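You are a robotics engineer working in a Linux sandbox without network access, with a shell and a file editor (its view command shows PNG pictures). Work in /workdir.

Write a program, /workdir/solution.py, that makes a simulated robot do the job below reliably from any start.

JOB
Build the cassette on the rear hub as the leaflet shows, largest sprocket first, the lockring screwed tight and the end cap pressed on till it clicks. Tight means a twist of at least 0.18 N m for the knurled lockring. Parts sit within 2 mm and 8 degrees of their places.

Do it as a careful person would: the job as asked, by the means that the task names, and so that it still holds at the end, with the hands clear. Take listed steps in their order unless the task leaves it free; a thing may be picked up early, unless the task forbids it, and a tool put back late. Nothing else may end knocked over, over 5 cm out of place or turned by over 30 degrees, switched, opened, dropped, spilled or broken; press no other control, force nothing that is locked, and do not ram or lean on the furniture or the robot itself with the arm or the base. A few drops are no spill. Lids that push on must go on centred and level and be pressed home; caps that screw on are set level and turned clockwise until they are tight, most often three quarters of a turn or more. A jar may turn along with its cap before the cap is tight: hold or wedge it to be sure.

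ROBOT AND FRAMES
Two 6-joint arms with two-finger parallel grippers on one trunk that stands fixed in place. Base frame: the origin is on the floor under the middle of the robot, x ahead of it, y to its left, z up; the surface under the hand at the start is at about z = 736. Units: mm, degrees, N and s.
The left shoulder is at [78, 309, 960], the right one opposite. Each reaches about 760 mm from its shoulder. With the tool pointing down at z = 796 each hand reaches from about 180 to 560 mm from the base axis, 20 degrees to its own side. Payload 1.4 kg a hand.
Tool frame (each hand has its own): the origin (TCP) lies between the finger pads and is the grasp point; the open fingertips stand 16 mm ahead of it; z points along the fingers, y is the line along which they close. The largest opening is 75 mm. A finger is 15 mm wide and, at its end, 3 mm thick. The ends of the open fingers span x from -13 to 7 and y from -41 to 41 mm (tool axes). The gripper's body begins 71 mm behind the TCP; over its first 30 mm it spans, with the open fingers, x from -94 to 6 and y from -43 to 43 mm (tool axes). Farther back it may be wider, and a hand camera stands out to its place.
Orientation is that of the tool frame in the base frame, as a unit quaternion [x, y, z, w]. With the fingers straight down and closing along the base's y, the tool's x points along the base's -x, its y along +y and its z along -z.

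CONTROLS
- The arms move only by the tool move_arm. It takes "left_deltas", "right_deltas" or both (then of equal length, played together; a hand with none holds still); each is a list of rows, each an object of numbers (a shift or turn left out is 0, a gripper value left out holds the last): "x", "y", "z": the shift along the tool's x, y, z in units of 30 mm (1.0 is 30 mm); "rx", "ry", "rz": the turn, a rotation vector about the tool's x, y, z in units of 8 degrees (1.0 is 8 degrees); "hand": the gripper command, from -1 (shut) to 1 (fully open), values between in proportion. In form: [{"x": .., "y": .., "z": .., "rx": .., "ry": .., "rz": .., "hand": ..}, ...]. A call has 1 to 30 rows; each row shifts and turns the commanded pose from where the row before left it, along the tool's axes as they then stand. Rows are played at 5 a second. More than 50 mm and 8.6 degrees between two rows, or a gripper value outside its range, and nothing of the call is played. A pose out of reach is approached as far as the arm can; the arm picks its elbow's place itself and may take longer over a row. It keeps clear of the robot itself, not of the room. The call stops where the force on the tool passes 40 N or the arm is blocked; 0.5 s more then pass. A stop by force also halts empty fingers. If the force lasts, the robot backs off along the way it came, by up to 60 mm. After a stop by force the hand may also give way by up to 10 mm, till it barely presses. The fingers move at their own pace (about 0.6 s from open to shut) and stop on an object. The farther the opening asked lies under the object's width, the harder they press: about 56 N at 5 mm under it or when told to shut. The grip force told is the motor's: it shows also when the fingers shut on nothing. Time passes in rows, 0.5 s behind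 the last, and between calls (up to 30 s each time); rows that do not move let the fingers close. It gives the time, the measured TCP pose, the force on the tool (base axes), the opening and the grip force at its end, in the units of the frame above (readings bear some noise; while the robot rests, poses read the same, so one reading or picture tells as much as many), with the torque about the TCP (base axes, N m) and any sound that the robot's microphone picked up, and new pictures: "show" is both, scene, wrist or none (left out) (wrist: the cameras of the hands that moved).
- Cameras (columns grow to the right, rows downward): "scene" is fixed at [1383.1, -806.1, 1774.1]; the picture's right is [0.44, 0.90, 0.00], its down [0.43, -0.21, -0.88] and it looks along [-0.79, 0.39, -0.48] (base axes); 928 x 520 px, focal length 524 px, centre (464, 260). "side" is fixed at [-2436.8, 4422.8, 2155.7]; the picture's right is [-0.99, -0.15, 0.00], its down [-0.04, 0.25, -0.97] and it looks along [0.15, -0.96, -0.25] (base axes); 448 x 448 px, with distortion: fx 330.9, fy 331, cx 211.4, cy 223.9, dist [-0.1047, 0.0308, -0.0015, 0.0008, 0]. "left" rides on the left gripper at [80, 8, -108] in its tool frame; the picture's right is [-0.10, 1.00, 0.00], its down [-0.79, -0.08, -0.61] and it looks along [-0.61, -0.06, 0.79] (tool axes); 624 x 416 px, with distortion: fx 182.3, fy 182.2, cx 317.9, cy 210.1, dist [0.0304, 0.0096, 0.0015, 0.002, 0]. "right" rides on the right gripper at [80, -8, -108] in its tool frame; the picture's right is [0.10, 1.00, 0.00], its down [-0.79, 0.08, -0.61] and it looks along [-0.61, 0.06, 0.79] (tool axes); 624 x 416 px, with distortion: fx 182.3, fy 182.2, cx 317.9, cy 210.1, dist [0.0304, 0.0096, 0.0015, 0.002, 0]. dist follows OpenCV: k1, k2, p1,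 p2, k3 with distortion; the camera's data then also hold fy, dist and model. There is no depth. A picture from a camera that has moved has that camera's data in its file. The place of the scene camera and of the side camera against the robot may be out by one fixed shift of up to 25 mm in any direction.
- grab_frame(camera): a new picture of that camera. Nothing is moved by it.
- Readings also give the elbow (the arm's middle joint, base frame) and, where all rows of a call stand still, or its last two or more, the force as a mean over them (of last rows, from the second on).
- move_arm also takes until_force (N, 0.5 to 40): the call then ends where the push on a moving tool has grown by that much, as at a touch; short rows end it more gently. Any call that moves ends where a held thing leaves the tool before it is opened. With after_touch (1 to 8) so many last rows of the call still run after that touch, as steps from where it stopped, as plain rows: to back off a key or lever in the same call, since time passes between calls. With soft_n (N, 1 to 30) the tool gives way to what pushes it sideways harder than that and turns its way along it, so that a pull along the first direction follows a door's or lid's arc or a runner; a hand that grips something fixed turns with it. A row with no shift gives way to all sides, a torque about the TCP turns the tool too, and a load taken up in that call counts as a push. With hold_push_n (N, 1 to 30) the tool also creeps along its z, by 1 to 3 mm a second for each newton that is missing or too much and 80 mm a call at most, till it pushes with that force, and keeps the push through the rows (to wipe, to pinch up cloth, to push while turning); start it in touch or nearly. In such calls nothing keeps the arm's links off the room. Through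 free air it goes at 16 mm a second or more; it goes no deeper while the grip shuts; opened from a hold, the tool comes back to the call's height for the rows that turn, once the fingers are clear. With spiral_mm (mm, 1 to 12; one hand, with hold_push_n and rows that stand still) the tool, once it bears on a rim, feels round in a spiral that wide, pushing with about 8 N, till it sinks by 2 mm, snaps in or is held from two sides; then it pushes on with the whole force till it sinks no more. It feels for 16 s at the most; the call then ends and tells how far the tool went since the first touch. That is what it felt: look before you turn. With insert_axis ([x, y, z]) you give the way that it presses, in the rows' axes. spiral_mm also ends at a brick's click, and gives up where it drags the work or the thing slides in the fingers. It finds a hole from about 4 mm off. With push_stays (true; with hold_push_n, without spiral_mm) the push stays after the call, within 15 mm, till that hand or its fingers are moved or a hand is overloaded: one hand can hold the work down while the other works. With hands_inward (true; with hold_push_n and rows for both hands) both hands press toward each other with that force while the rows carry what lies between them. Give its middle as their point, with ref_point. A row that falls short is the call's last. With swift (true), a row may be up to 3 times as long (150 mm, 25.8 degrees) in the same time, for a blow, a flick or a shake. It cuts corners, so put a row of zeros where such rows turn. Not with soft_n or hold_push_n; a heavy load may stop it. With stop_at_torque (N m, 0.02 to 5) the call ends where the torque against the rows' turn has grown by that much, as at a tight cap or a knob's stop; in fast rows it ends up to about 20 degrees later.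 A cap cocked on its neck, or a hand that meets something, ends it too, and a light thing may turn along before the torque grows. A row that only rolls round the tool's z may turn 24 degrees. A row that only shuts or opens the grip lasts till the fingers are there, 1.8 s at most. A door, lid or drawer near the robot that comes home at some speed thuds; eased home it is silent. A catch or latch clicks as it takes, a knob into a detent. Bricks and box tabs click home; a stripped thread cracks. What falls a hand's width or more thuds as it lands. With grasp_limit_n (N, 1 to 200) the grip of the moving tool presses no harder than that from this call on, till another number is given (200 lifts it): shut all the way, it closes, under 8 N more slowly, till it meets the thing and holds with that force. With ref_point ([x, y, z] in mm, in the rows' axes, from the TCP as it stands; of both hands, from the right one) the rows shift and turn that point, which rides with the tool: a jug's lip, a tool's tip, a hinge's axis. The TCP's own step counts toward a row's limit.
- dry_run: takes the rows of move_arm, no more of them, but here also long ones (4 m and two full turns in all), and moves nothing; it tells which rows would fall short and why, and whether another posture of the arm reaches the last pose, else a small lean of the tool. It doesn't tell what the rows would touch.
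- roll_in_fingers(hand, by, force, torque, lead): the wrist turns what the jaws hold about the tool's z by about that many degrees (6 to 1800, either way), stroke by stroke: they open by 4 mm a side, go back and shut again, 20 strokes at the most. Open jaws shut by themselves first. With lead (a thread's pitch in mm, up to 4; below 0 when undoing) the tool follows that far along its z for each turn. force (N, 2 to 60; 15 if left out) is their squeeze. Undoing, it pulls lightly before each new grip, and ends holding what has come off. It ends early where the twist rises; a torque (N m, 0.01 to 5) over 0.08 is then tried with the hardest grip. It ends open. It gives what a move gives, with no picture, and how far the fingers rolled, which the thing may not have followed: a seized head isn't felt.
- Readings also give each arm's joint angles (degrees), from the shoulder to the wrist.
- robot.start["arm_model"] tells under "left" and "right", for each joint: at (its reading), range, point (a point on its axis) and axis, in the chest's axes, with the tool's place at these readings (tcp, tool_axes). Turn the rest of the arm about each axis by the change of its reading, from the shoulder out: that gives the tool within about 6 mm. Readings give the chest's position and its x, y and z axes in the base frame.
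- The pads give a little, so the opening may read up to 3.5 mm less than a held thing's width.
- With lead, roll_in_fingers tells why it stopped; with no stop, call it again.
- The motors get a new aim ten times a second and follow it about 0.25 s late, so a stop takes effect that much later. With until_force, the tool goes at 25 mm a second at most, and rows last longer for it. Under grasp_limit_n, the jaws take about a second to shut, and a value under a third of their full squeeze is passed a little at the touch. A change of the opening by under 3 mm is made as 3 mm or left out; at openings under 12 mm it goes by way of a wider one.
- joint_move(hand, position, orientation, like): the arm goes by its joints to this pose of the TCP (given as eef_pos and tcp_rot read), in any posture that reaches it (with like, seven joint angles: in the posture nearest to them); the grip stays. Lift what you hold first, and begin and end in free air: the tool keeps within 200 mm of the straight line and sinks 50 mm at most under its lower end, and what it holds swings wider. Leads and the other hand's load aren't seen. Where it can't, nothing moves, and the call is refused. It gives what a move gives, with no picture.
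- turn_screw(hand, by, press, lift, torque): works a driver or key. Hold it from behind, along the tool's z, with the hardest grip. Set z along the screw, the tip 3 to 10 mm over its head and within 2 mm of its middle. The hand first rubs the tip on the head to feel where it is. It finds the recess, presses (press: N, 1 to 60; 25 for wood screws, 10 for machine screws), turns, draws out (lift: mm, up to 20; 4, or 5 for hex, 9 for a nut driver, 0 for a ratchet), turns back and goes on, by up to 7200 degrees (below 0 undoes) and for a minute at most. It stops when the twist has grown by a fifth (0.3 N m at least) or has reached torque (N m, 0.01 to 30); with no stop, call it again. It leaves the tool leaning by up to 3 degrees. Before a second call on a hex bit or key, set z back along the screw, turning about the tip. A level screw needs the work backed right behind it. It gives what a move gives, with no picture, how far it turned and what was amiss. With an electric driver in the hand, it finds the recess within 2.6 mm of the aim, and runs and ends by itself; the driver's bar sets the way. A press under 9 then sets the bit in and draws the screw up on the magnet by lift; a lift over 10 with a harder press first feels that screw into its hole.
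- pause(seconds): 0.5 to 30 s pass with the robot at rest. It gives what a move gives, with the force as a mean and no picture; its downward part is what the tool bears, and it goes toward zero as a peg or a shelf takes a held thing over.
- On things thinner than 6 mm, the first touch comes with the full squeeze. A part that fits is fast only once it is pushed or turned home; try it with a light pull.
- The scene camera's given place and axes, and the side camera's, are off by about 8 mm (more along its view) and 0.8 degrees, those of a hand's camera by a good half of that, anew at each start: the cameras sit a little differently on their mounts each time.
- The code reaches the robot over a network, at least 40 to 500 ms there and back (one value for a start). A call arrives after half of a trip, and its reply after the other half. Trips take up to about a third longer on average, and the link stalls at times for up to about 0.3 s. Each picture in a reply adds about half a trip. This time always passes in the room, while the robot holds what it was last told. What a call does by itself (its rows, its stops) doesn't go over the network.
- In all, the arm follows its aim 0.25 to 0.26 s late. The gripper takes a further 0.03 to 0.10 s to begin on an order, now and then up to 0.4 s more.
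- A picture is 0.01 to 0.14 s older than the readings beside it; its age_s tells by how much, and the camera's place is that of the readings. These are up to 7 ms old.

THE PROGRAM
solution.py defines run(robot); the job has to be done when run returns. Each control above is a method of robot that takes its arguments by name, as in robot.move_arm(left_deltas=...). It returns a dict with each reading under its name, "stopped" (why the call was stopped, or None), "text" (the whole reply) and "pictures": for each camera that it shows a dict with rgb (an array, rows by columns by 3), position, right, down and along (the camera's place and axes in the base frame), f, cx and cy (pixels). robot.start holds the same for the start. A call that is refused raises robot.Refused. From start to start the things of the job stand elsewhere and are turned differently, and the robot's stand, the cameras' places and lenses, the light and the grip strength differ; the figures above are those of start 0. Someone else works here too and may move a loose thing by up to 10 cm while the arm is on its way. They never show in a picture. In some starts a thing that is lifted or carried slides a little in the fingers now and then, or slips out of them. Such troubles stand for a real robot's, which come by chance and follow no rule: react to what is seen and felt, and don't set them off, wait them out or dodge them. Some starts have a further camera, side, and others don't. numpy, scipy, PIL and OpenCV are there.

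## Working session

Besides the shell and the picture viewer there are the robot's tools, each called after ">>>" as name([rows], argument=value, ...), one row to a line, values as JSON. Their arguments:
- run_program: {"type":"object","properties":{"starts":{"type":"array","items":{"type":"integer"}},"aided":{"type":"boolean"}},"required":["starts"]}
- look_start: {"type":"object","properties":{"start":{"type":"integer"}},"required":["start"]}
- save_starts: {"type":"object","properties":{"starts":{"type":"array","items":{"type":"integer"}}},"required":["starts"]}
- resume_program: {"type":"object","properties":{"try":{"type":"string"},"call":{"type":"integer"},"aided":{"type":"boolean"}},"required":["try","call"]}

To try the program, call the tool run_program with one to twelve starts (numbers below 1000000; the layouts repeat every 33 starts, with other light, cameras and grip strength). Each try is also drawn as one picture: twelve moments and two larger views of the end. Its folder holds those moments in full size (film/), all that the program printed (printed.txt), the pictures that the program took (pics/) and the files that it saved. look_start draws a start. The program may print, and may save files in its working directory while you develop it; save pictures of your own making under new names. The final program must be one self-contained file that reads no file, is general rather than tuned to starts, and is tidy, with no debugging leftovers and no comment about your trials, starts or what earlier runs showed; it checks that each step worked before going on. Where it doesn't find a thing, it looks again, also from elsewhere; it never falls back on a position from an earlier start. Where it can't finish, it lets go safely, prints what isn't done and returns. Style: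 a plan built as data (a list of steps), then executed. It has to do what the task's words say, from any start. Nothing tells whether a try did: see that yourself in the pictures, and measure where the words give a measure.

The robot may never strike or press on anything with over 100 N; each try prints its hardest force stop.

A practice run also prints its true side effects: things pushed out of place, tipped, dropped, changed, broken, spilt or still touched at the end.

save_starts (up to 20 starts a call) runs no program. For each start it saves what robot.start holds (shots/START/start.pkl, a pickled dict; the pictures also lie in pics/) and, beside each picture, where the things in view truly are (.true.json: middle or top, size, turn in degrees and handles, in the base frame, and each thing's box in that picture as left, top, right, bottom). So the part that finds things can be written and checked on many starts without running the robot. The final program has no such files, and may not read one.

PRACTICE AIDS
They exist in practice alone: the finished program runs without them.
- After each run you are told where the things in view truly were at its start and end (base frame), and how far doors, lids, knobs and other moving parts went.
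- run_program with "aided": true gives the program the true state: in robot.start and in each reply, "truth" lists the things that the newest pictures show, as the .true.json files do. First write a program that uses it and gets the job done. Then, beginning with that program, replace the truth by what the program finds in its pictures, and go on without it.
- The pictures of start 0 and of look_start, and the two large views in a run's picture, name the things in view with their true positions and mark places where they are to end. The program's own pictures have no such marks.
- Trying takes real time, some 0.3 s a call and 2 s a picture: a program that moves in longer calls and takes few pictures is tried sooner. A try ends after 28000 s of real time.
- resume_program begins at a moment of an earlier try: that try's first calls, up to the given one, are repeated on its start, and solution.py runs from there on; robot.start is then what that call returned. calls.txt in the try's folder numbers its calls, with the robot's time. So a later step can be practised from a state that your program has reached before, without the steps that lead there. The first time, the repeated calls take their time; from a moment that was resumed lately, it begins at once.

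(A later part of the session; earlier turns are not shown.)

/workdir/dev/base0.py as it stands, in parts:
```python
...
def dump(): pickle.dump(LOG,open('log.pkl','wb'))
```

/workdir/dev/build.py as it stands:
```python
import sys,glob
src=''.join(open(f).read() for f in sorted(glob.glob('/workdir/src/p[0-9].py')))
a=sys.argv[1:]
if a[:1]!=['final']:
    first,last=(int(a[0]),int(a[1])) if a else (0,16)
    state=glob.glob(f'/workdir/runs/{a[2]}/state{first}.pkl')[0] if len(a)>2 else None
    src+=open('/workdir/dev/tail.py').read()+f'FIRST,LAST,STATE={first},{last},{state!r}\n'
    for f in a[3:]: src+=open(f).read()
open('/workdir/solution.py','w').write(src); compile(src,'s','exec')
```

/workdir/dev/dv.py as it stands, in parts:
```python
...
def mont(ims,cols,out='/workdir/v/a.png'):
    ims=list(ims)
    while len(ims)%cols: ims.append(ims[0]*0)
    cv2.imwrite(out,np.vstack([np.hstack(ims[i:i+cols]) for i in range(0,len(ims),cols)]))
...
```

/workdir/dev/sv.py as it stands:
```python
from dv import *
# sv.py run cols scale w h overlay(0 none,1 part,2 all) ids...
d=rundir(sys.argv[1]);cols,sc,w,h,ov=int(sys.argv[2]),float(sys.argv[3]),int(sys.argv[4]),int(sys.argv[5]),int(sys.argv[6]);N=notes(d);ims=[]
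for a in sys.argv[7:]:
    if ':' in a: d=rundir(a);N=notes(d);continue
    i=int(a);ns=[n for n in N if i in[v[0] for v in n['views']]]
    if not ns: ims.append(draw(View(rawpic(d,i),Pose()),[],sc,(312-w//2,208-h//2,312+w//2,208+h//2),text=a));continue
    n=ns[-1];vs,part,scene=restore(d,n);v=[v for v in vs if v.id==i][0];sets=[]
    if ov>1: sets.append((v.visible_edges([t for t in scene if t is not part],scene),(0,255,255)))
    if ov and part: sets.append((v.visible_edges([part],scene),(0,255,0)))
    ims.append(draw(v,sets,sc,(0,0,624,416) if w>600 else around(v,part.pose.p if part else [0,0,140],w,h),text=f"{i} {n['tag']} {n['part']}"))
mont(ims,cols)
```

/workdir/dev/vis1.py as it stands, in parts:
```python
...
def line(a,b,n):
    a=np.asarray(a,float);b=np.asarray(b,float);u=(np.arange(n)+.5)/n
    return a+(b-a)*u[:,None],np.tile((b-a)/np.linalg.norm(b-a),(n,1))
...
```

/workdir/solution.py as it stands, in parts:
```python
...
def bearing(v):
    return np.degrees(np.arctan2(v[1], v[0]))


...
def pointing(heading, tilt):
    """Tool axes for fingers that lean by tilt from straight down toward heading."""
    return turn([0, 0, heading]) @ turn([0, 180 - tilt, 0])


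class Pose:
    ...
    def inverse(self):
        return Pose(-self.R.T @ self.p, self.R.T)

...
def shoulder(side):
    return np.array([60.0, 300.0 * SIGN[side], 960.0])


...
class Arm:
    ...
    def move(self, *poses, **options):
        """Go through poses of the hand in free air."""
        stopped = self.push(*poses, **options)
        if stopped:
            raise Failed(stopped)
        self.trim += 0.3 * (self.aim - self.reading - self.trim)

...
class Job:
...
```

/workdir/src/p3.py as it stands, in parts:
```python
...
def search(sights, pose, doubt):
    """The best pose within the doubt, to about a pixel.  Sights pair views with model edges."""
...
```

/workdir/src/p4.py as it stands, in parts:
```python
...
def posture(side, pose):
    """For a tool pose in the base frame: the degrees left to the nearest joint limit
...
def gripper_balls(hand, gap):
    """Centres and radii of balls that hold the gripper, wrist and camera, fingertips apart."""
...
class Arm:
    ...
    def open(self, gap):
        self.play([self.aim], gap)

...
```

View /workdir/v/a.png

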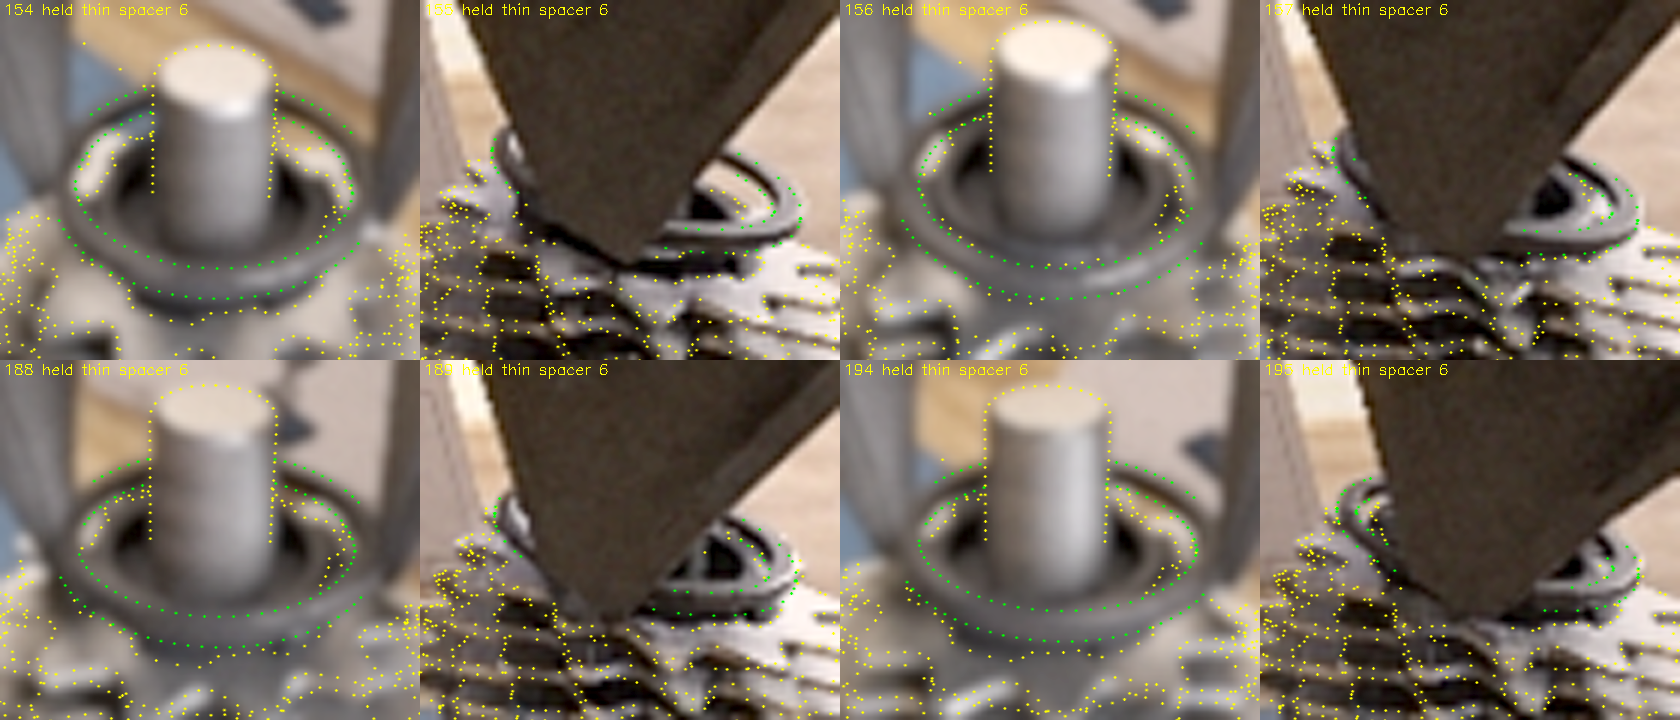

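```bash
cd /workdir/dev && export OMP_NUM_THREADS=1 && python st.py 18 | grep -v "^    " | cut -c1-200; awk '/== step 0/,0' ../runs/018_start48/log.txt | grep -v "^look" | cut -c1-150 | head -48
```

```text
018_start18 t 830 n 16 min 0.56 0.68 0.61 0.55 dz -0.8 0.2 5 5 4w 6 8w 3 7w 3 3 4 3 5 7w 6 4 3 regrips 13
018_start23 t 600 n 13 min 0.57 0.61 0.59 0.67 dz -1.0 0.2 5 3 3 3 3 3 4 3 3 4 3 3 27wwwwwww regrips 0
018_start25 t 1112 n 16 min 0.64 0.65 0.63 0.59 dz -0.5 0.1 3 7 4w 3 3 4 4 4 4 6 4 5w 7w 7w 4 4 regrips 13
018_start26 t 348 n 8 min 0.62 0.66 0.62 0.67 dz -0.7 0.0 5 3 5w 4 3 3 4 0ccc regrips 0
018_start39 t 180 n 4 min 0.3 0.72 0.69 0.69 dz -0.5 -0.0 4 3 6w 0ccc regrips 0
018_start42 t 775 n 16 min 0.56 0.65 0.63 0.55 dz -1.0 0.3 4 4 3 6 5 3 6 4 3 4 6 3 6 5 6 4 regrips 13
018_start46 t 440 n 10 min 0.51 0.66 0.63 0.65 dz -0.4 0.0 4w 4 5 4 6 5 5w 5 7w 0 regrips 0
018_start48 t 133 n 1 min 0.65 0.74 None 0.68 dz 0 0 31wwwwwww regrips 0
018_start57 t 1145 n 16 min 0.57 0.67 0.59 0.57 dz -0.8 0.1 5 4 4 5w 5 5 4 6 5 3 8ww 3 5w 11www 4 6 regrips 13
018_start61 t 538 n 13 min 0.53 0.64 0.63 0.65 dz -0.2 0.1 3 6 3 5 3 6 4 4 4 4 3 3 28wwwwww regrips 0
018_start63 t 749 n 16 min 0.53 0.63 0.6 0.56 dz -0.7 0.0 3 3 4 6 3 3 5 6 3 3 3 4 3 6 5 3 regrips 13
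018_start7 t 844 n 16 min 0.52 0.61 0.6 0.54 dz -0.7 0.0 4 4 4w 5w 3 4w 3 4 4 3 5w 5w 3 5 4 4 regrips 13
== step 0 thick spacer after call 12 cpu 2
grasp thick spacer right tilt 45
route [40.0 -155.0 40.0 -110.0]
watch 194.08 (50,210,42,10)
   c13 t14 l 7r  p[461.8 245.9 908.8] F[-3.9 1.3 -1.2] M[-0.01, -0.04, 0.0] g20.0/0  
   c14 t16 r 8r  p[500.3 -68.4 829.3] F[-2.2 -0.7 1.5] M[-0.01, 0.01, 0.0] g51.0/0  
onpost thick spacer (#7) 0.74 [-0.1 -0.0 0.0 0.0 0.0 0.0]
   c16 t18 r 5r  p[501.9 -69.8 798.1] F[-0.1 -0.1 2.1] M[-0.06, 0.06, -0.03] g51.0/0  
   c18 t19 r 1r  p[501.4 -69.4 797.5] F[-0.1 0.0 2.1] M[-0.05, 0.05, -0.05] g51.0/0  
   c19 t20 r 4r  p[501.1 -68.8 784.5] F[-0.2 0.3 1.2] M[-0.05, 0.01, -0.04] g51.0/0  
   c20 t22 r 1r  p[500.6 -68.9 783.6] F[-3.6 -3.2 2.3] M[-0.01, -0.02, 0.0] g39.7/52  
closed 39.70 41.00 51.60 [0.4 -0.7 -0.3 0.0 -0.2 -0.1]
   c22 t23 r 3r  p[500.8 -67.6 791.5] F[1.3 0.4 -3.8] M[0.01, -0.05, -0.01] g39.7/52  
   c23 t27 r 17r  p[488.7 127.7 958.9] F[-4.7 -4.6 -1.2] M[0.03, -0.05, 0.05] g39.7/52  
   c26 t29 r 0r {'seconds': 0.5} p[488.7 127.7 959.0] F[-4.8 -4.6 -1.7] M[0.04, -0.01, 0.04] g39.7/52  
held thick spacer (#10,#12) 0.67 0.67 [-3.4 3.6 185.0 0.0 -0.2] -0.00 slip [0.4 1.2 -0.2 -0.1 -0.1 0.1]
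   c28 t31 r 5r  p[491.7 125.2 920.7] F[0.8 1.3 1.9] M[-0.03, 0.07, 0.0] g39.7/52  
   c29 t32 r 1r  p[492.5 124.3 920.5] F[-2.5 -2.3 0.9] M[-0.02, 0.01, 0.01] g39.7/52  
held thick spacer (#13,#14) 0.68 0.68 [-1.6 1.1 146.1 -0.1 0.1] -0.00 slip [0.2 -0.2 -0.1 -0.1 -0.0 0.1]
   c32 t33 r 1r  p[493.8 123.6 919.2] F[3.7 3.3 0.6] M[-0.01, 0.07, 0.03] g39.7/51  
held thick spacer (#15,#16) 0.67 0.67 [0.4 -0.2 144.0 -0.2 0.0] -0.00 slip [-0.1 -0.2 0.1 0.1 0.0 -0.1]
   c35 t35 r 5r  p[493.5 125.6 916.0] F[0.6 1.3 5.2] M[-0.01, 0.06, 0.01] g39.7/52  
held thick spacer (#17,#18) 0.61 0.74 [-1.1 0.6 141.9 -2.0 2.7] -0.00 slip [1.4 0.7 -1.5 -0.0 3.8 0.0]
   c38 t39 r 13r  p[494.2 126.0 915.2] F[-2.1 -3.2 2.3] M[-0.03, 0.04, -0.04] g39.7/52  
held thick spacer (#19,#20) 0.68 0.73 [-1.2 0.9 141.4 -3.6 4.9] -0.00 slip [0.2 -0.1 -0.5 0.2 3.0 -0.2]
   c41 t43 r 14r  p[495.5 126.3 915.7] F[-4.8 -3.1 0.1] M[0.03, -0.03, 0.0] g39.7/52  
held thick spacer (#21,#22) 0.68 0.69 [0.3 1.7 141.7 -3.7 4.8] -0.00 slip [-0.1 -0.1 0.1 0.0 0.0 -0.0]
   c44 t45 r 3r  p[494.2 123.5 917.4] F[1.0 1.2 -0.7] M[-0.01, 0.01, -0.02] g39.7/52  
   c45 t45 r 1r  p[494.5 123.5 917.3] F[3.4 4.1 1.4] M[-0.04, 0.04, -0.02] g39.7/51  
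   c46 t46 r 1r  p[495.3 124.5 919.0] F[-1.1 -1.3 -1.7] M[-0.02, 0.0, -0.02] g39.7/52  
   c47 t47 r 1r  p[494.6 123.3 917.9] F[3.4 4.2 0.2] M[-0.01, 0.05, -0.02] g39.7/52  
   c48 t48 r 1r  p[495.0 123.0 918.0] F[1.5 1.4 -1.4] M[0.0, 0.0, -0.07] g39.7/52  
   c49 t49 r 1r  p[494.7 124.0 919.1] F[-0.3 -0.1 -2.6] M[0.0, 0.01, -0.04] g39.7/52  
held thick spacer (#23,#24) 0.65 0.68 [0.5 0.1 143.8 -0.0 -0.0] -0.00 slip [0.0 0.2 0.1 0.1 -0.0 -0.1]
   c52 t51 r 4r  p[495.5 124.6 917.1] F[1.9 1.5 2.3] M[0.0, 0.07, -0.01] g39.7/52  
held thick spacer (#25,#26) 0.69 0.70 [1.5 0.5 143.1 0.3 -0.5] -0.00 slip [-0.2 -0.0 0.3 -0.0 0.0 0.0]
   c55 t55 r 14r  p[495.2 125.2 917.4] F[-4.3 -3.5 -0.4] M[0.06, -0.04, -0.05] g39.7/52  
held thick spacer (#27,#28) 0.68 0.69 [1.5 1.4 143.8 0.6 -0.7] -0.00 slip [-0.0 -0.0 0.0 0.0 -0.0 -0.0]
   c58 t58 r 13r  p[496.9 125.7 917.3] F[-2.6 -1.3 -1.1] M[0.04, -0.07, -0.03] g39.7/52  
held thick spacer (#29,#30) 0.68 0.68 [3.2 2.0 143.3 0.7 -0.7] -0.00 slip [-0.1 -0.1 -0.1 0.0 0.1 -0.1]
   c61 t60 r 3r  p[494.7 124.5 921.7] F[-2.1 -0.5 -1.4] M[0.06, -0.07, -0.07] g39.7/52  
   c62 t61 r 1r  p[494.3 123.7 920.6] F[2.9 3.4 -0.5] M[-0.04, 0.06, -0.06] g39.7/52  
held thick spacer (#31,#32) 0.69 0.69 [-1.0 0.7 146.3 -0.1 -0.1] -0.00 slip [0.0 0.6 0.3 0.0 0.2 -0.1]
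   c65 t62 r 1r  p[495.0 123.1 920.4] F[0.3 0.5 -1.2] M[0.02, 0.03, -0.03] g39.7/52  
held thick spacer (#33,#34) 0.69 0.69 [-0.3 0.5 146.1 -0.1 -0.0] -0.00 slip [-0.2 0.3 0.3 -0.0 0.0 0.0]
   c68 t65 r 6r  p[495.7 122.4 916.7] F[0.1 0.0 2.0] M[-0.06, 0.08, -0.06] g39.7/52  
held thick spacer (#35,#36) 0.69 0.70 [0.4 0.3 143.1 0.0 -0.0] -0.00 slip [-0.0 0.2 0.0 -0.0 0.1 0.0]
   c71 t69 r 13r  p[496.5 123.8 916.6] F[1.1 1.9 2.7] M[0.01, -0.01, -0.03] g39.7/52  
```

```bash
cd /workdir && awk '/def move/,/def picture/' src_v1/p4.py; awk '/def start_on_shaft|def thread/,/def let_go/' src_v1/p5.py | head -60
```

```text
    def move(self, *poses, gap=None, step=35, angle=7, **options):
        rows = self.rows(poses, step, angle)
        if gap is not None:
            rows[0]["hand"] = min(1.0, float(2 * gap / FULL_GAP - 1))
        return self.play(rows, **options)

    def open(self, gap, **options):
        self.play([{"hand": min(1.0, float(2 * gap / FULL_GAP - 1))}], **options)

    def settle(self, goal, within, tries=8):
        """Edge toward a pose.  The joints stick and slip, so each step makes up only part of the way."""
        for _ in range(tries):
            off = goal - self.hand
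            if np.linalg.norm(off[:3] / within) < 1 and np.linalg.norm(off[3:]) < 0.8:
                break
            self.move(self.hand + 0.5 * off)

    def lower(self, goal, by, **options):
        """Go down from about the goal."""
        self.move((self.hand + 0.4 * (goal - self.hand)).raised(-by), **options)

    def picture(self):
    def thread(self, part, grasp, mouth, release):
        """Bring a held part over the shaft that it meets at the height mouth, and down to release."""
        arm, grip, _, yaw = grasp

        def goal(z):
            return Pose(z * UP, turn(yaw * UP)) @ grip.inverse()
        grip = self.find_in_hand(arm, part, grip)
        low = max(release, mouth - 4)
        for attempt in range(4):
            arm.move(goal(mouth + 4), step=15)
            for _ in range(4):
                arm.settle(goal(mouth + 2.5), (0.4, 0.4, 1.5))
                grip = self.find_in_hand(arm, part, grip)
                if np.hypot(*part.pose.p[:2]) < 0.7 and abs(wrap(part.pose.yaw - yaw)) < 1:
                    break
            arm.lower(goal(part.pose.p[2]), part.pose.p[2] - low + 0.5, step=1.5)
            for _ in range(3):
                grip = self.find_in_hand(arm, part, grip)
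                threaded = part.pose.p[2] < max(mouth - 2, release + 0.6) and np.hypot(*part.pose.p[:2]) < 1
                if threaded:
                    break
                middle = goal(part.pose.p[2] - 0.7)
                arm.move(*[middle + np.r_[polar(1.2, a), 0, 0, 2 * np.sin(np.radians(1.5 * a))]
                           for a in range(0, 720, 60)], middle)
            if threaded:
                break
        if release < low:
            arm.move(goal(release), step=4, until_force=15)
            grip = self.find_in_hand(arm, part, grip)
        return grip

    def stack(self, part):
        depth = np.clip(FREEHUB_TOP - self.top + part.height / 2 - 2.5, 3.5, 7)
        arm, grip, width, yaw = grasp = self.fetch(part, depth)
        release = self.top + max(0, depth - part.height / 2 - 3 * bool(part.teeth))
        self.thread(part, grasp, FREEHUB_TOP, release)

        def goal(z):
            return Pose(z * UP, turn(yaw * UP))
        arm.open(width + 10)
        arm.move(arm.hand.raised(AXLE_TOP + 20 - release))
        part.pose = goal(self.top)
        views = [self.look(eye, part) for eye in (arm, self.other(arm))]
        part.pose, support = fit_part(views, part, part.pose, spread((0.3, 0.3, 2), (1, 1, 1 * bool(part.teeth))), self.scene)
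        note("seated", part, views, support, part.pose - goal(self.top))
        part.pose = goal(self.top)
        self.top += part.height
        arm.move(self.rest(arm))

    def screw_on(self, part):
        pass

    def press_on(self, part):
        pass


def run(robot):
    job = Job(robot)
    for arm in job.arms:
        job.survey(arm)
```

```bash
cd /workdir/dev && export OMP_NUM_THREADS=1 && python sv.py 18:48 4 6 70 56 1 15 16 17 18 19 20 21 22 29 30 35 36
```

```text
(no output)
```

View /workdir/v/a.png

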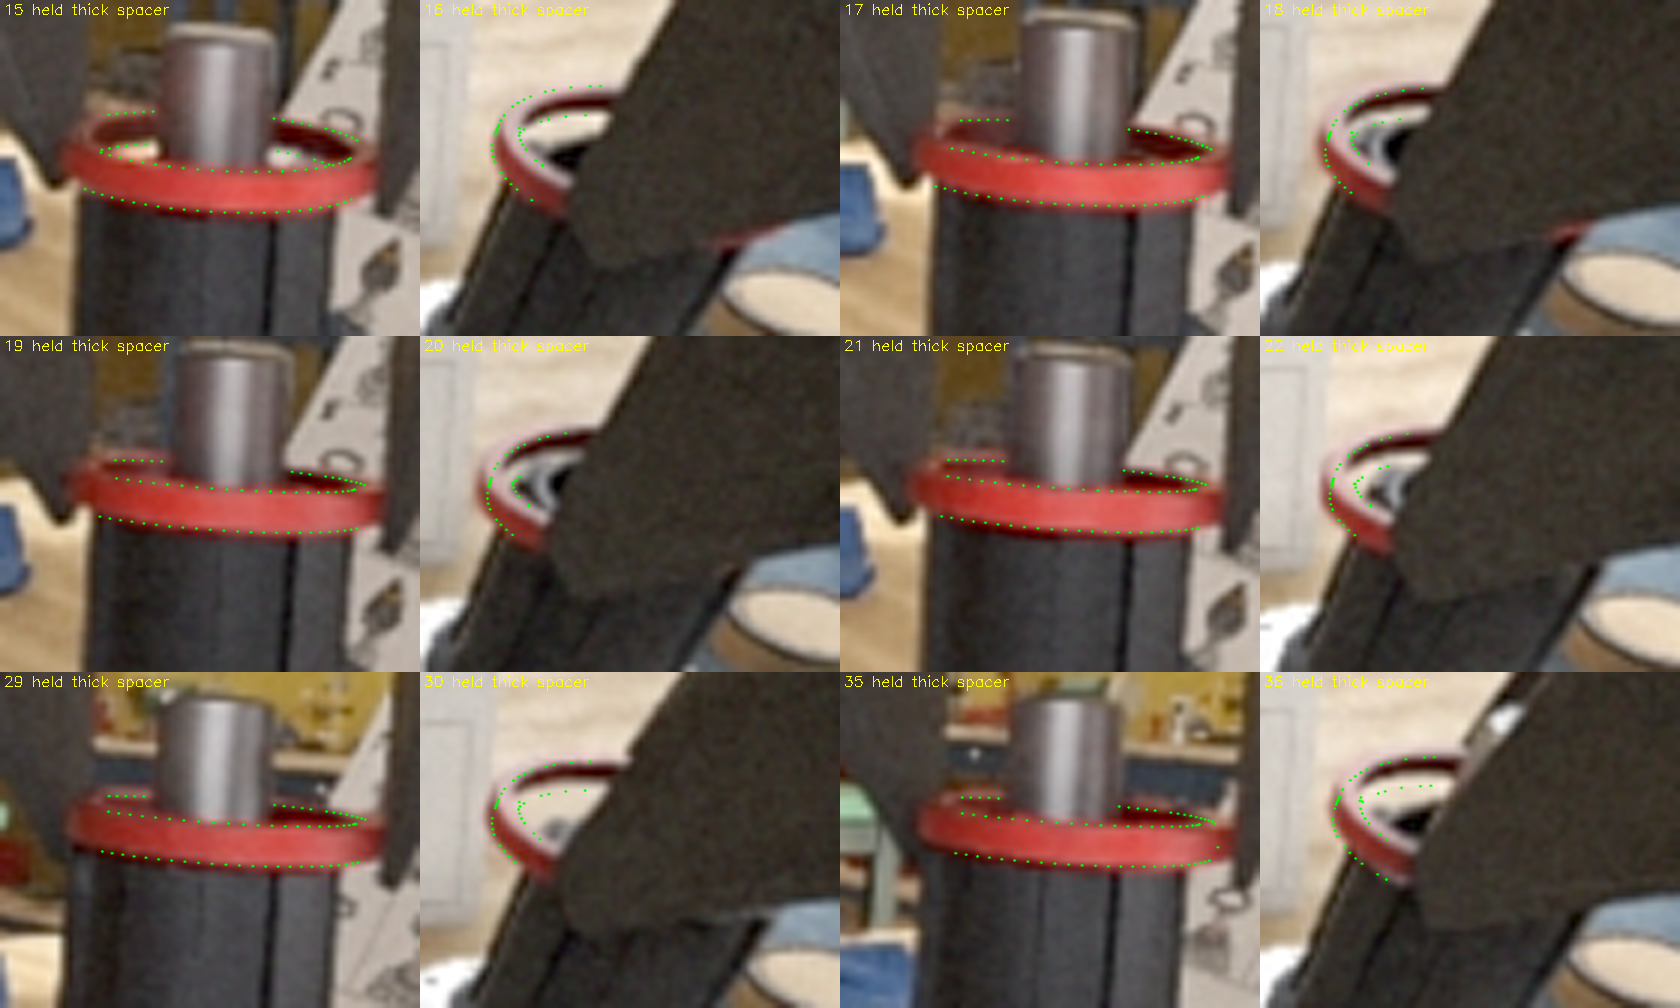

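```bash
cd /workdir/runs && grep -h -B1 "out of reach" 018_start39/log.txt | cut -c1-420 | head -8; echo; grep -h "out of reach" 018_start26/log.txt | cut -c1-420 | head -4; echo; for s in 18 57 46 61; do grep -h "out of reach" 018_start$s/log.txt | cut -c1-420 | head -2; done; grep -h -A3 "== step 3" 018_start39/log.txt;  grep -h -A3 "== step 7" 018_start26/log.txt; cat ../dev/reach.py
```

```text
   c127 t132 r 8r  p[334.9 17.4 969.9] F[-1.2 -3.6 -2.0] M[0.05, 0.01, 0.04] g19.8/0  
   c128 t134 l 11r  p[239.3 349.0 945.7] F[0.8 -1.4 1.2] M[0.04, 0.05, 0.03] g74.7/0  left hand out of reach, approached as far as the arm can: row 5 (row 5: the arm would meet the robot's body; short by 23.0 mm and 4.0 degrees)
--
onpost sprocket 16 (#47) 0.81 [-0.0 -0.1 0.0 0.0 0.0 0.1]
   c130 t135 l 8r  p[237.6 348.1 943.0] F[-0.8 -0.3 0.6] M[0.0, -0.01, -0.06] g74.7/0  left hand out of reach, approached as far as the arm can: row 1 (row 1: the arm would meet the robot's body; short by 12.0 mm and 1.0 degrees)
look left #48 0.71 [0.1 -0.2 0.1 -0.1 -0.0 0.1]
   c132 t136 l 4r  p[237.7 348.5 942.1] F[-0.7 -0.6 0.9] M[0.0, 0.04, 0.0] g74.7/0  left hand out of reach, approached as far as the arm can: row 1 (row 1: the arm would meet the robot's body; short by 25.0 mm and 4.0 degrees)
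   c133 t136 l 4r  p[238.6 349.0 940.5] F[0.6 -0.3 0.2] M[0.01, 0.06, -0.02] g74.7/0  left hand out of reach, approached as far as the arm can: row 1 (row 1: the arm would meet the robot's body; short by 26.0 mm and 4.0 degrees)

   c278 t297 l 4r  p[281.3 180.5 773.1] F[2.6 -1.0 -1.0] M[0.0, 0.05, -0.05] g70.9/0  left hand out of reach, approached as far as the arm can: row 3 (row 3: the arm would meet the robot's body; short by 3.0 mm and 0.0 degrees)

   c764 t790 l 1r  p[487.5 29.6 925.3] F[0.1 -0.1 -0.4] M[-0.01, 0.0, -0.03] g49.3/0  left hand out of reach, approached as far as the arm can: row 1 (row 1: the arm can't take that pose from this posture; short by 0.0 mm and 3.0 degrees)
   c732 t1080 l 1r  p[520.5 16.5 920.5] F[0.4 -0.4 1.1] M[0.07, 0.03, 0.04] g49.1/0  left hand out of reach, approached as far as the arm can: row 1 (row 1: the arm can't take that pose from this posture; short by 0.0 mm and 3.0 degrees)
   c420 t424 l 7r  p[485.5 22.1 951.6] F[-3.6 1.9 0.8] M[0.01, -0.05, 0.03] g0.0/40  left hand out of reach, approached as far as the arm can: row 4 (row 4: the arm can't take that pose from this posture; short by 5.0 mm and 1.0 degrees)
   c584 t531 l 7r  p[485.9 30.3 953.2] F[-1.7 1.5 -1.6] M[-0.18, -0.35, -0.03] g20.0/0  left hand out of reach, approached as far as the arm can: row 6 (row 6: joint 4 at its end (1 is at the shoulder); short by 8.0 mm and 1.0 degrees)
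== step 3 sprocket 16 after call 126 cpu 8
grasp sprocket 16 left tilt 15
route [-55.0 245.0 40.0 155.0]
watch 258.77 (30,240,42,40)
== step 7 sprocket 14 after call 269 cpu 14
grasp sprocket 14 left tilt 15
route [-120.0 65.0 -120.0 65.0]
watch 240.20 (50,240,42,40)
from kin import *
def mint(h,p,roll=0):
    for t in range(0,65,3):
        q=ik(h,p,ori(az(h,p)+roll,t))
        if q is not None and q[2]>32 and (q>LO+3).all() and (q<HI-4).all(): return t
    return 99
for s in range(33):
    o,R,y=board(s); top=o+[0,0,175]
    P=lambda n:o+R@np.r_[PARTS[n],25]
    print(s,o,'hub r L/R %.0f %.0f'%tuple(np.linalg.norm((o-SH[h])[:2]) for h in SH),'tilt',mint('left',top),mint('right',top),'| L',[mint('left',P(n)) for n in('17','13','15','lock','cap')],'R',[mint('right',P(n)) for n in ('s5','s6','cap','lock','14')])
```

```bash
cd /workdir/dev && python - <<'E'
import pickle
s=pickle.load(open('/workdir/shots/0/start.pkl','rb'))
for j in s['arm_model']['left']['joints'] if 'joints' in s['arm_model']['left'] else s['arm_model']['left'].items(): print(j)
E
cat kin.py | head -40
```

```text
('at', [-27.25, 5.01, 0.01, 95.41, 79.3, 90.57, -26.78])
('range', [[-148.0, 173.0], [-88.0, 118.0], [0.0, 0.0], [2.0, 175.0], [-88.0, 88.0], [2.0, 178.0], [-118.0, 118.0]])
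('point', [[60.0, 300.0, -40.9], [77.8, 309.1, 0.0], [77.8, 309.1, 0.0], [98.3, 319.7, 263.0], [322.1, 435.0, 277.7], [357.6, 453.3, 203.9], [322.4, 435.6, 168.4]])
('axis', [[0.0, 0.0, -1.0], [-0.4579, 0.889, 0.0], [0.0, 0.0, 0.0], [-0.4579, 0.889, 0.0], [-0.4579, 0.889, 0.0], [0.889, 0.4579, 0.0049], [0.0001, -0.0111, 0.9999]])
('slides', [False, False, False, False, False, False, False])
('tcp', [278.4, 436.6, 37.4])
('tool_axes', [[-1.0, -0.0083, 0.0001], [-0.0083, 0.9999, 0.0111], [-0.0001, 0.0111, -0.9999]])
import numpy as np, json
from base0 import *
# own joint convention: all about +z / +y / +x / +z at the reference posture
PT=np.array([[0,0,0],[20,0,0],[20,0,264],[265,0,324],[304.5,0,250],[265,0,214.7]],float)
AX=np.array([[0,0,1],[0,1,0],[0,1,0],[0,1,0],[-1,0,0],[0,0,-1]],float)
TCP=np.array([221,0,83.7]); Q0=np.array([0,0,90,90,90,0.])
LO=np.array([-148,-88,2,-88,2,-118.]);HI=np.array([148,118,175,88,178,118.])
SG={'right':np.ones(6),'left':np.array([-1,1,1,1,-1,-1.])}
def rod(a,t):
    K=np.array([[0,-a[2],a[1]],[a[2],0,-a[0]],[-a[1],a[0],0]]); return np.eye(3)+np.sin(t)*K+(1-np.cos(t))*K@K
def fk(h,q,jac=False):
    R=np.eye(3);t=SH[h].copy();ps=[];ax=[]
    for i in range(6):
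        a=AX[i]*SG[h][i]; ps.append(R@PT[i]+t); ax.append(R@a)
        r=rod(a,np.radians(q[i]-Q0[i])); t=t+R@(PT[i]-r@PT[i]); R=R@r
    p=R@TCP+t
    if not jac: return p,R@DOWN
    ax=np.array(ax);J=np.vstack([np.cross(ax,p-np.array(ps)).T*np.pi/180,ax.T])
    return p,R@DOWN,J
def ik(h,p,R,q=None):
    q=np.array([SG[h][0]*az(h,p),35,70,45,90,0.]) if q is None else np.array(q,float)
    for i in range(60):
        p1,R1,J=fk(h,q,True); e=np.r_[p-p1,vec(R@R1.T)]
        if np.abs(e).max()<1e-3: return q
        W=np.array([1,1,1,4,4,4.]);Jw=J*W[:,None]
        d=np.linalg.solve(Jw.T@Jw+0.01*np.eye(6),Jw.T@(e*W)); q=q+d*min(1,15/np.abs(d).max()); q[2]=max(q[2],15)
    return None
def jq(L,h): return np.delete(np.array(L[h+'_joint angles'],float),2)
PARTS={'thick':(-10,-195),'17':(92,290),'16':(-100,290),'15':(-4,200),'14':(-100,110),'13':(92,110),'12':(-4,290),'11':(-100,200),'lock':(-10,-115),'cap':(85,-115),'s1':(-105,-115),'s2':(-105,-195),'s3':(-105,-275),'s4':(-10,-275),'s5':(85,-275),'s6':(85,-195)}
NM={'thick':'thick','seven':'17','sixte':'16','fifte':'15','fourt':'14','thirt':'13','twelv':'12','eleve':'11','knurl':'lock','axle ':'cap'}
def board(s):
    T=json.load(open(f'/workdir/shots/{s%33}/pics/000_scene.true.json'))['things']
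    a=np.array([PARTS[NM[t['name'][:5]]] for t in T if t['name'][:5] in NM],float);b=np.array([t['centre'][:2] for t in T if t['name'][:5] in NM])
    ac=a-a.mean(0);bc=b-b.mean(0); y=np.degrees(np.arctan2((ac[:,0]*bc[:,1]-ac[:,1]*bc[:,0]).sum(),(ac*bc).sum()))
    R=rv([0,0,y]); o=b.mean(0)-R[:2,:2]@a.mean(0)
    off={'thick':2.25,'thin ':1.5,'seven':0.9,'knurl':2.6,'axle ':2.9}
    z=np.mean([np.mean([t['centre'][2]-off[k] for t in T if t['name'][:5]==k]) for k in off])-12
    return np.r_[o,z],R,y
```

```bash
cd /workdir/dev && cat > x_dry.py <<'E'

def run(robot):
    job=Job(robot);arm=job.arms[0];out=[];rng=np.random.default_rng(0)
    arm.move(Pose((380,260,900),pointing(0,15)))
    for i in range(500):
        p=np.array([rng.uniform(200,340),rng.uniform(0,480),rng.choice([755,765,800,850,900,950,1000])])
        h=bearing(p-shoulder('left'))+rng.uniform(-70,70);t=rng.uniform(-20,40)
        pose=Pose(p,pointing(h,t))
        tw=(arm.aim.inverse()@pose-Pose())/[30,30,30,8,8,8]
        r=robot.dry_run(left_deltas=[dict(zip(("x","y","z","rx","ry","rz"),tw.tolist()))])
        if i<6: print({k:v for k,v in r.items() if k!='truth'})
        out.append((p,h,t,r['text']))
    _pk.dump(out,open('dry.pkl','wb'))
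E
python build.py 0 16 && cat x_dry.py >> ../solution.py
```

```text
(no output)
```

>>> run_program(starts=[39])

```text
start 39: the program ran to its end; ended at 59 s after 501 calls; force stops 0; side effects: none; picture: runs/019_start39/film.png
truly, at the start (base frame, mm): thick spacer middle [382.0, -51.0, 758.0], turned -84.0 degrees; seventeen tooth sprocket middle [434.0, 442.0, 757.0], turned -53.0 degrees; thin spacer middle [279.0, 19.0, 758.0], turned -84.0 degrees; sixteen tooth sprocket middle [243.0, 422.0, 757.0], turned -76.0 degrees; thin spacer middle [288.0, -61.0, 758.0], turned -84.0 degrees; fifteen tooth sprocket middle [348.0, 343.0, 757.0], turned -99.0 degrees; thin spacer middle [296.0, -140.0, 758.0], turned -84.0 degrees; fourteen tooth sprocket middle [261.0, 243.0, 757.0], turned -122.0 degrees; thin spacer middle [390.0, -131.0, 758.0], turned -84.0 degrees; thirteen tooth sprocket middle [452.0, 263.0, 757.0], turned -145.0 degrees; thin spacer middle [485.0, -121.0, 758.0], turned -84.0 degrees; twelve tooth sprocket middle [338.0, 432.0, 757.0], turned -168.0 degrees; thin spacer middle [477.0, -41.0, 758.0], turned -84.0 degrees; eleven tooth sprocket middle [252.0, 333.0, 757.0], turned 169.0 degrees; knurled lockring middle [374.0, 29.0, 759.0], turned 6.0 degrees; axle end cap middle [468.0, 38.0, 759.0], turned 6.0 degrees
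truly, at the end (base frame, mm): thick spacer middle [382.0, -51.0, 758.0], turned -84.0 degrees; seventeen tooth sprocket middle [434.0, 442.0, 757.0], turned -53.0 degrees; thin spacer middle [279.0, 19.0, 758.0], turned -84.0 degrees; sixteen tooth sprocket middle [243.0, 422.0, 757.0], turned -76.0 degrees; thin spacer middle [288.0, -61.0, 758.0], turned -84.0 degrees; fifteen tooth sprocket middle [348.0, 343.0, 757.0], turned -99.0 degrees; thin spacer middle [296.0, -140.0, 758.0], turned -84.0 degrees; fourteen tooth sprocket middle [261.0, 243.0, 757.0], turned -122.0 degrees; thin spacer middle [390.0, -131.0, 758.0], turned -84.0 degrees; thirteen tooth sprocket middle [452.0, 263.0, 757.0], turned -145.0 degrees; thin spacer middle [485.0, -121.0, 758.0], turned -84.0 degrees; twelve tooth sprocket middle [338.0, 432.0, 757.0], turned -168.0 degrees; thin spacer middle [477.0, -41.0, 758.0], turned -84.0 degrees; eleven tooth sprocket middle [252.0, 333.0, 757.0], turned 169.0 degrees; knurled lockring middle [374.0, 29.0, 759.0], turned 6.0 degrees; axle end cap middle [468.0, 38.0, 759.0], turned 6.0 degrees
{'stopped': None, 'text': 'every row is in reach', 'every row is in reach': '', 'pictures': {}}
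{'stopped': None, 'text': 'every row is in reach', 'every row is in reach': '', 'pictures': {}}
{'stopped': None, 'text': 'every row is in reach', 'every row is in reach': '', 'pictures': {}}
{'stopped': None, 'text': 'every row is in reach', 'every row is in reach': '', 'pictures': {}}
{'stopped': None, 'text': 'every row is in reach', 'every row is in reach': '', 'pictures': {}}
{'stopped': None, 'text': "left hand would fall short: row 1 (row 1: the arm would meet the robot's body; short by 42.0 mm and 7.0 degrees; no clear posture reaches the last pose from here; it does with the tool turned by [-11.0, -8.0, -7.0] degrees about the base axes)", 'left hand would fall short': "row 1 (row 1: the arm would meet the robot's body; short by 42.0 mm and 7.0 degrees; no clear posture reaches the last pose from here; it does with the tool turned by [-11.0, -8.0, -7.0] degrees about the base axes)", 'pictures': {}}
```

```bash
cd /workdir/dev && export OMP_NUM_THREADS=1 && cat > t11.py <<'E'
from dv import *
import re,collections
D=pickle.load(open('/workdir/runs/019_start39/dry.pkl','rb'))
print(collections.Counter(re.sub(r'; short.*','',d[3])[-50:] for d in D))
ims=[np.full((500,500,3),255,np.uint8) for _ in range(3)]
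for p,h,t,tx in D:
    P=Pose(p,pointing(h,t));c=P([87,0,-117]);m=posture('left',P)[0]
    if m<5: continue
    bad='body' in tx;col=(0,0,255) if bad else (0,160,0) if 'every' in tx else (255,0,0)
    s=re.search(r'short by ([\d.]+)',tx);r=2+int(min(float(s[1]),60)/10) if s else 2
    cv2.circle(ims[0],(int(c[0]*1.5),int(400-c[1]*.8)),r,col,1)
    cv2.circle(ims[1+int(c[1]>200)],(int(c[0]*1.5),int((1200-c[2])*1.2)),r,col,1)
for im in ims:
    for x in (50,100,150,200): cv2.line(im,(int(x*1.5),0),(int(x*1.5),500),(200,200,200));cv2.putText(im,str(x),(int(x*1.5),12),0,.4,0)
for y in range(0,500,100): cv2.putText(ims[0],'y%d'%y,(0,int(400-y*.8)),0,.4,0)
for z in range(800,1200,100): cv2.putText(ims[1],'z%d'%z,(0,int((1200-z)*1.2)),0,.4,0)
mont(ims,3)
E
python t11.py
```

```text
Counter({'every row is in reach': 427, " row 1 (row 1: the arm would meet the robot's body": 66, ' (row 1: joint 4 at its end (1 is at the shoulder)': 7})
```

View /workdir/v/a.png

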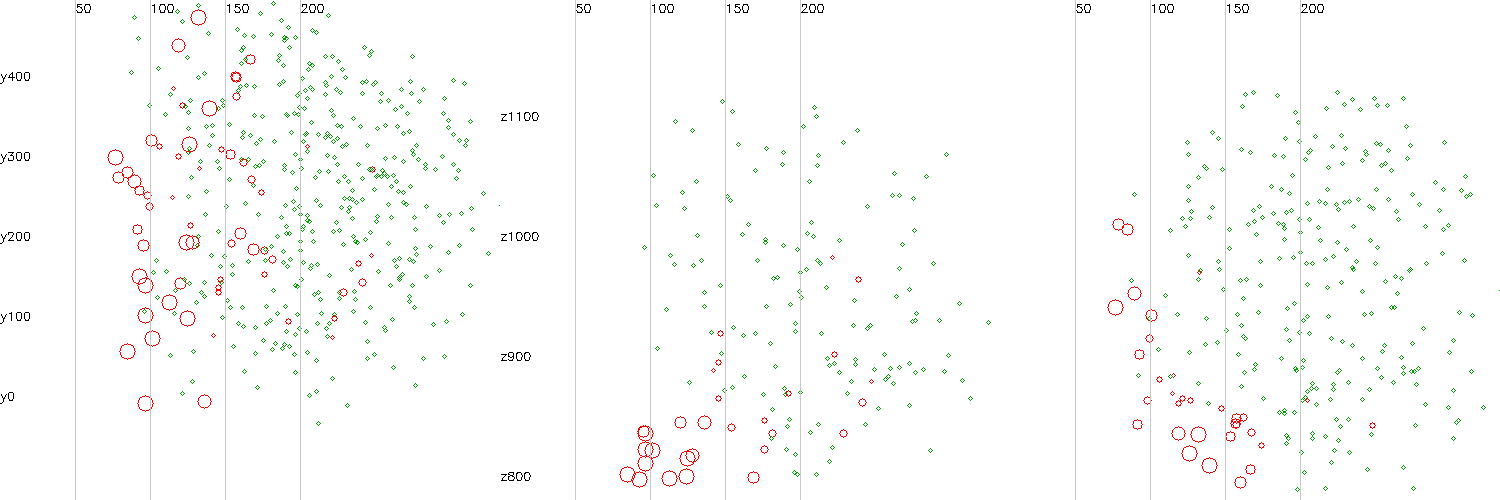

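View /workdir/start0/pics/000_scene.png

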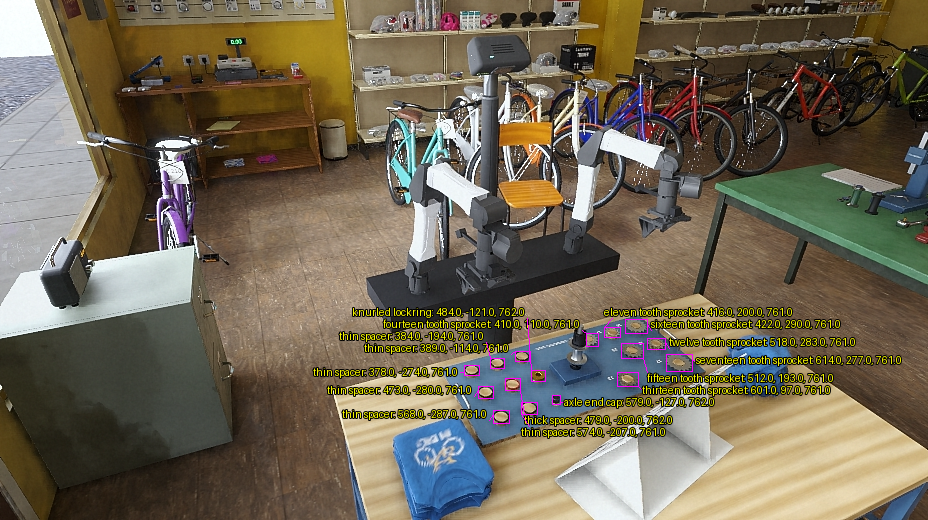

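```bash
cd /workdir/dev && export OMP_NUM_THREADS=1 && cat > t12.py <<'E'
from dv import *
import re
from scipy.optimize import minimize
D=pickle.load(open('/workdir/runs/019_start39/dry.pkl','rb'))
C=[];B=[];S=[]
D.append((np.array([228.,347,944]),10,25,'body short by 10'))
for p,h,t,tx in D:
    P=Pose(p,pointing(h,t))
    if 'joint 4' in tx: continue
    c,r=gripper_balls(P,75);C.append(c);B.append('body' in tx);s=re.search(r'short by ([\d.]+)',tx);S.append((p,h,t,float(s[1]) if s else 0))
C=np.array(C);B=np.array(B)
def clear(q):
    bar=np.linalg.norm(np.maximum(C[...,[0,2]]-q[:2],0),axis=-1)
    col=np.hypot(C[...,0]-60,C[...,1]-300)-q[2]
    return (np.minimum(bar,col)-r).min(1)
for q0 in ([140,860,40],[120,880,30]):
    o=minimize(lambda q:np.log1p(np.exp(np.where(B,1,-1)*clear(q)/4)).sum(),q0,method='Nelder-Mead');print(o.x,o.fun)
c=clear(o.x);print('bad with clearance',np.sort(c[B])[-12:]);print('good w/o',np.sort(c[~B])[:12])
for i in np.argsort(-np.where(B,c,-99))[:8]: print(c[i],S[i])
E
python t12.py
```

```text
[156.29 840.84  33.72] 37.304246832234185
[156.29 840.84  33.72] 37.30424683220545
bad with clearance [-4.25 -0.9  -0.68  0.71  5.23  6.45  7.92  8.19  8.79  9.84  9.87 10.55]
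good w/o [-9.08 -7.29 -3.85 -0.97  0.6   1.2   1.4   1.82  1.83  2.01  2.18  2.47]
10.548345729259808 (array([202.5 , 278.39, 850.  ]), np.float64(-51.86912268927997), 38.53197870560923, 6.0)
9.872241649929489 (array([205.71,  90.31, 850.  ]), np.float64(-112.5139807117182), 0.0006048417866963973, 10.0)
9.839926430973385 (array([218.94,  54.35, 800.  ]), np.float64(-47.47223092828149), 11.121132564764757, 10.0)
8.789678282762338 (array([200.42,  37.34, 765.  ]), np.float64(-36.826456708911905), -6.919003023019963, 5.0)
8.193722350172205 (array([212.34,  25.02, 850.  ]), np.float64(-99.83554717190663), -15.000842893110214, 6.0)
7.9218871653058045 (array([201.89, 253.18, 850.  ]), np.float64(-27.833416929185965), -4.2863442693478415, 8.0)
6.452538517855004 (array([204.33,  95.63, 800.  ]), np.float64(-43.82681407935902), -3.7679905461593393, 11.0)
5.230276486453832 (array([223.81, 277.06, 850.  ]), np.float64(16.092855698944465), 25.629195919915006, 26.0)
```

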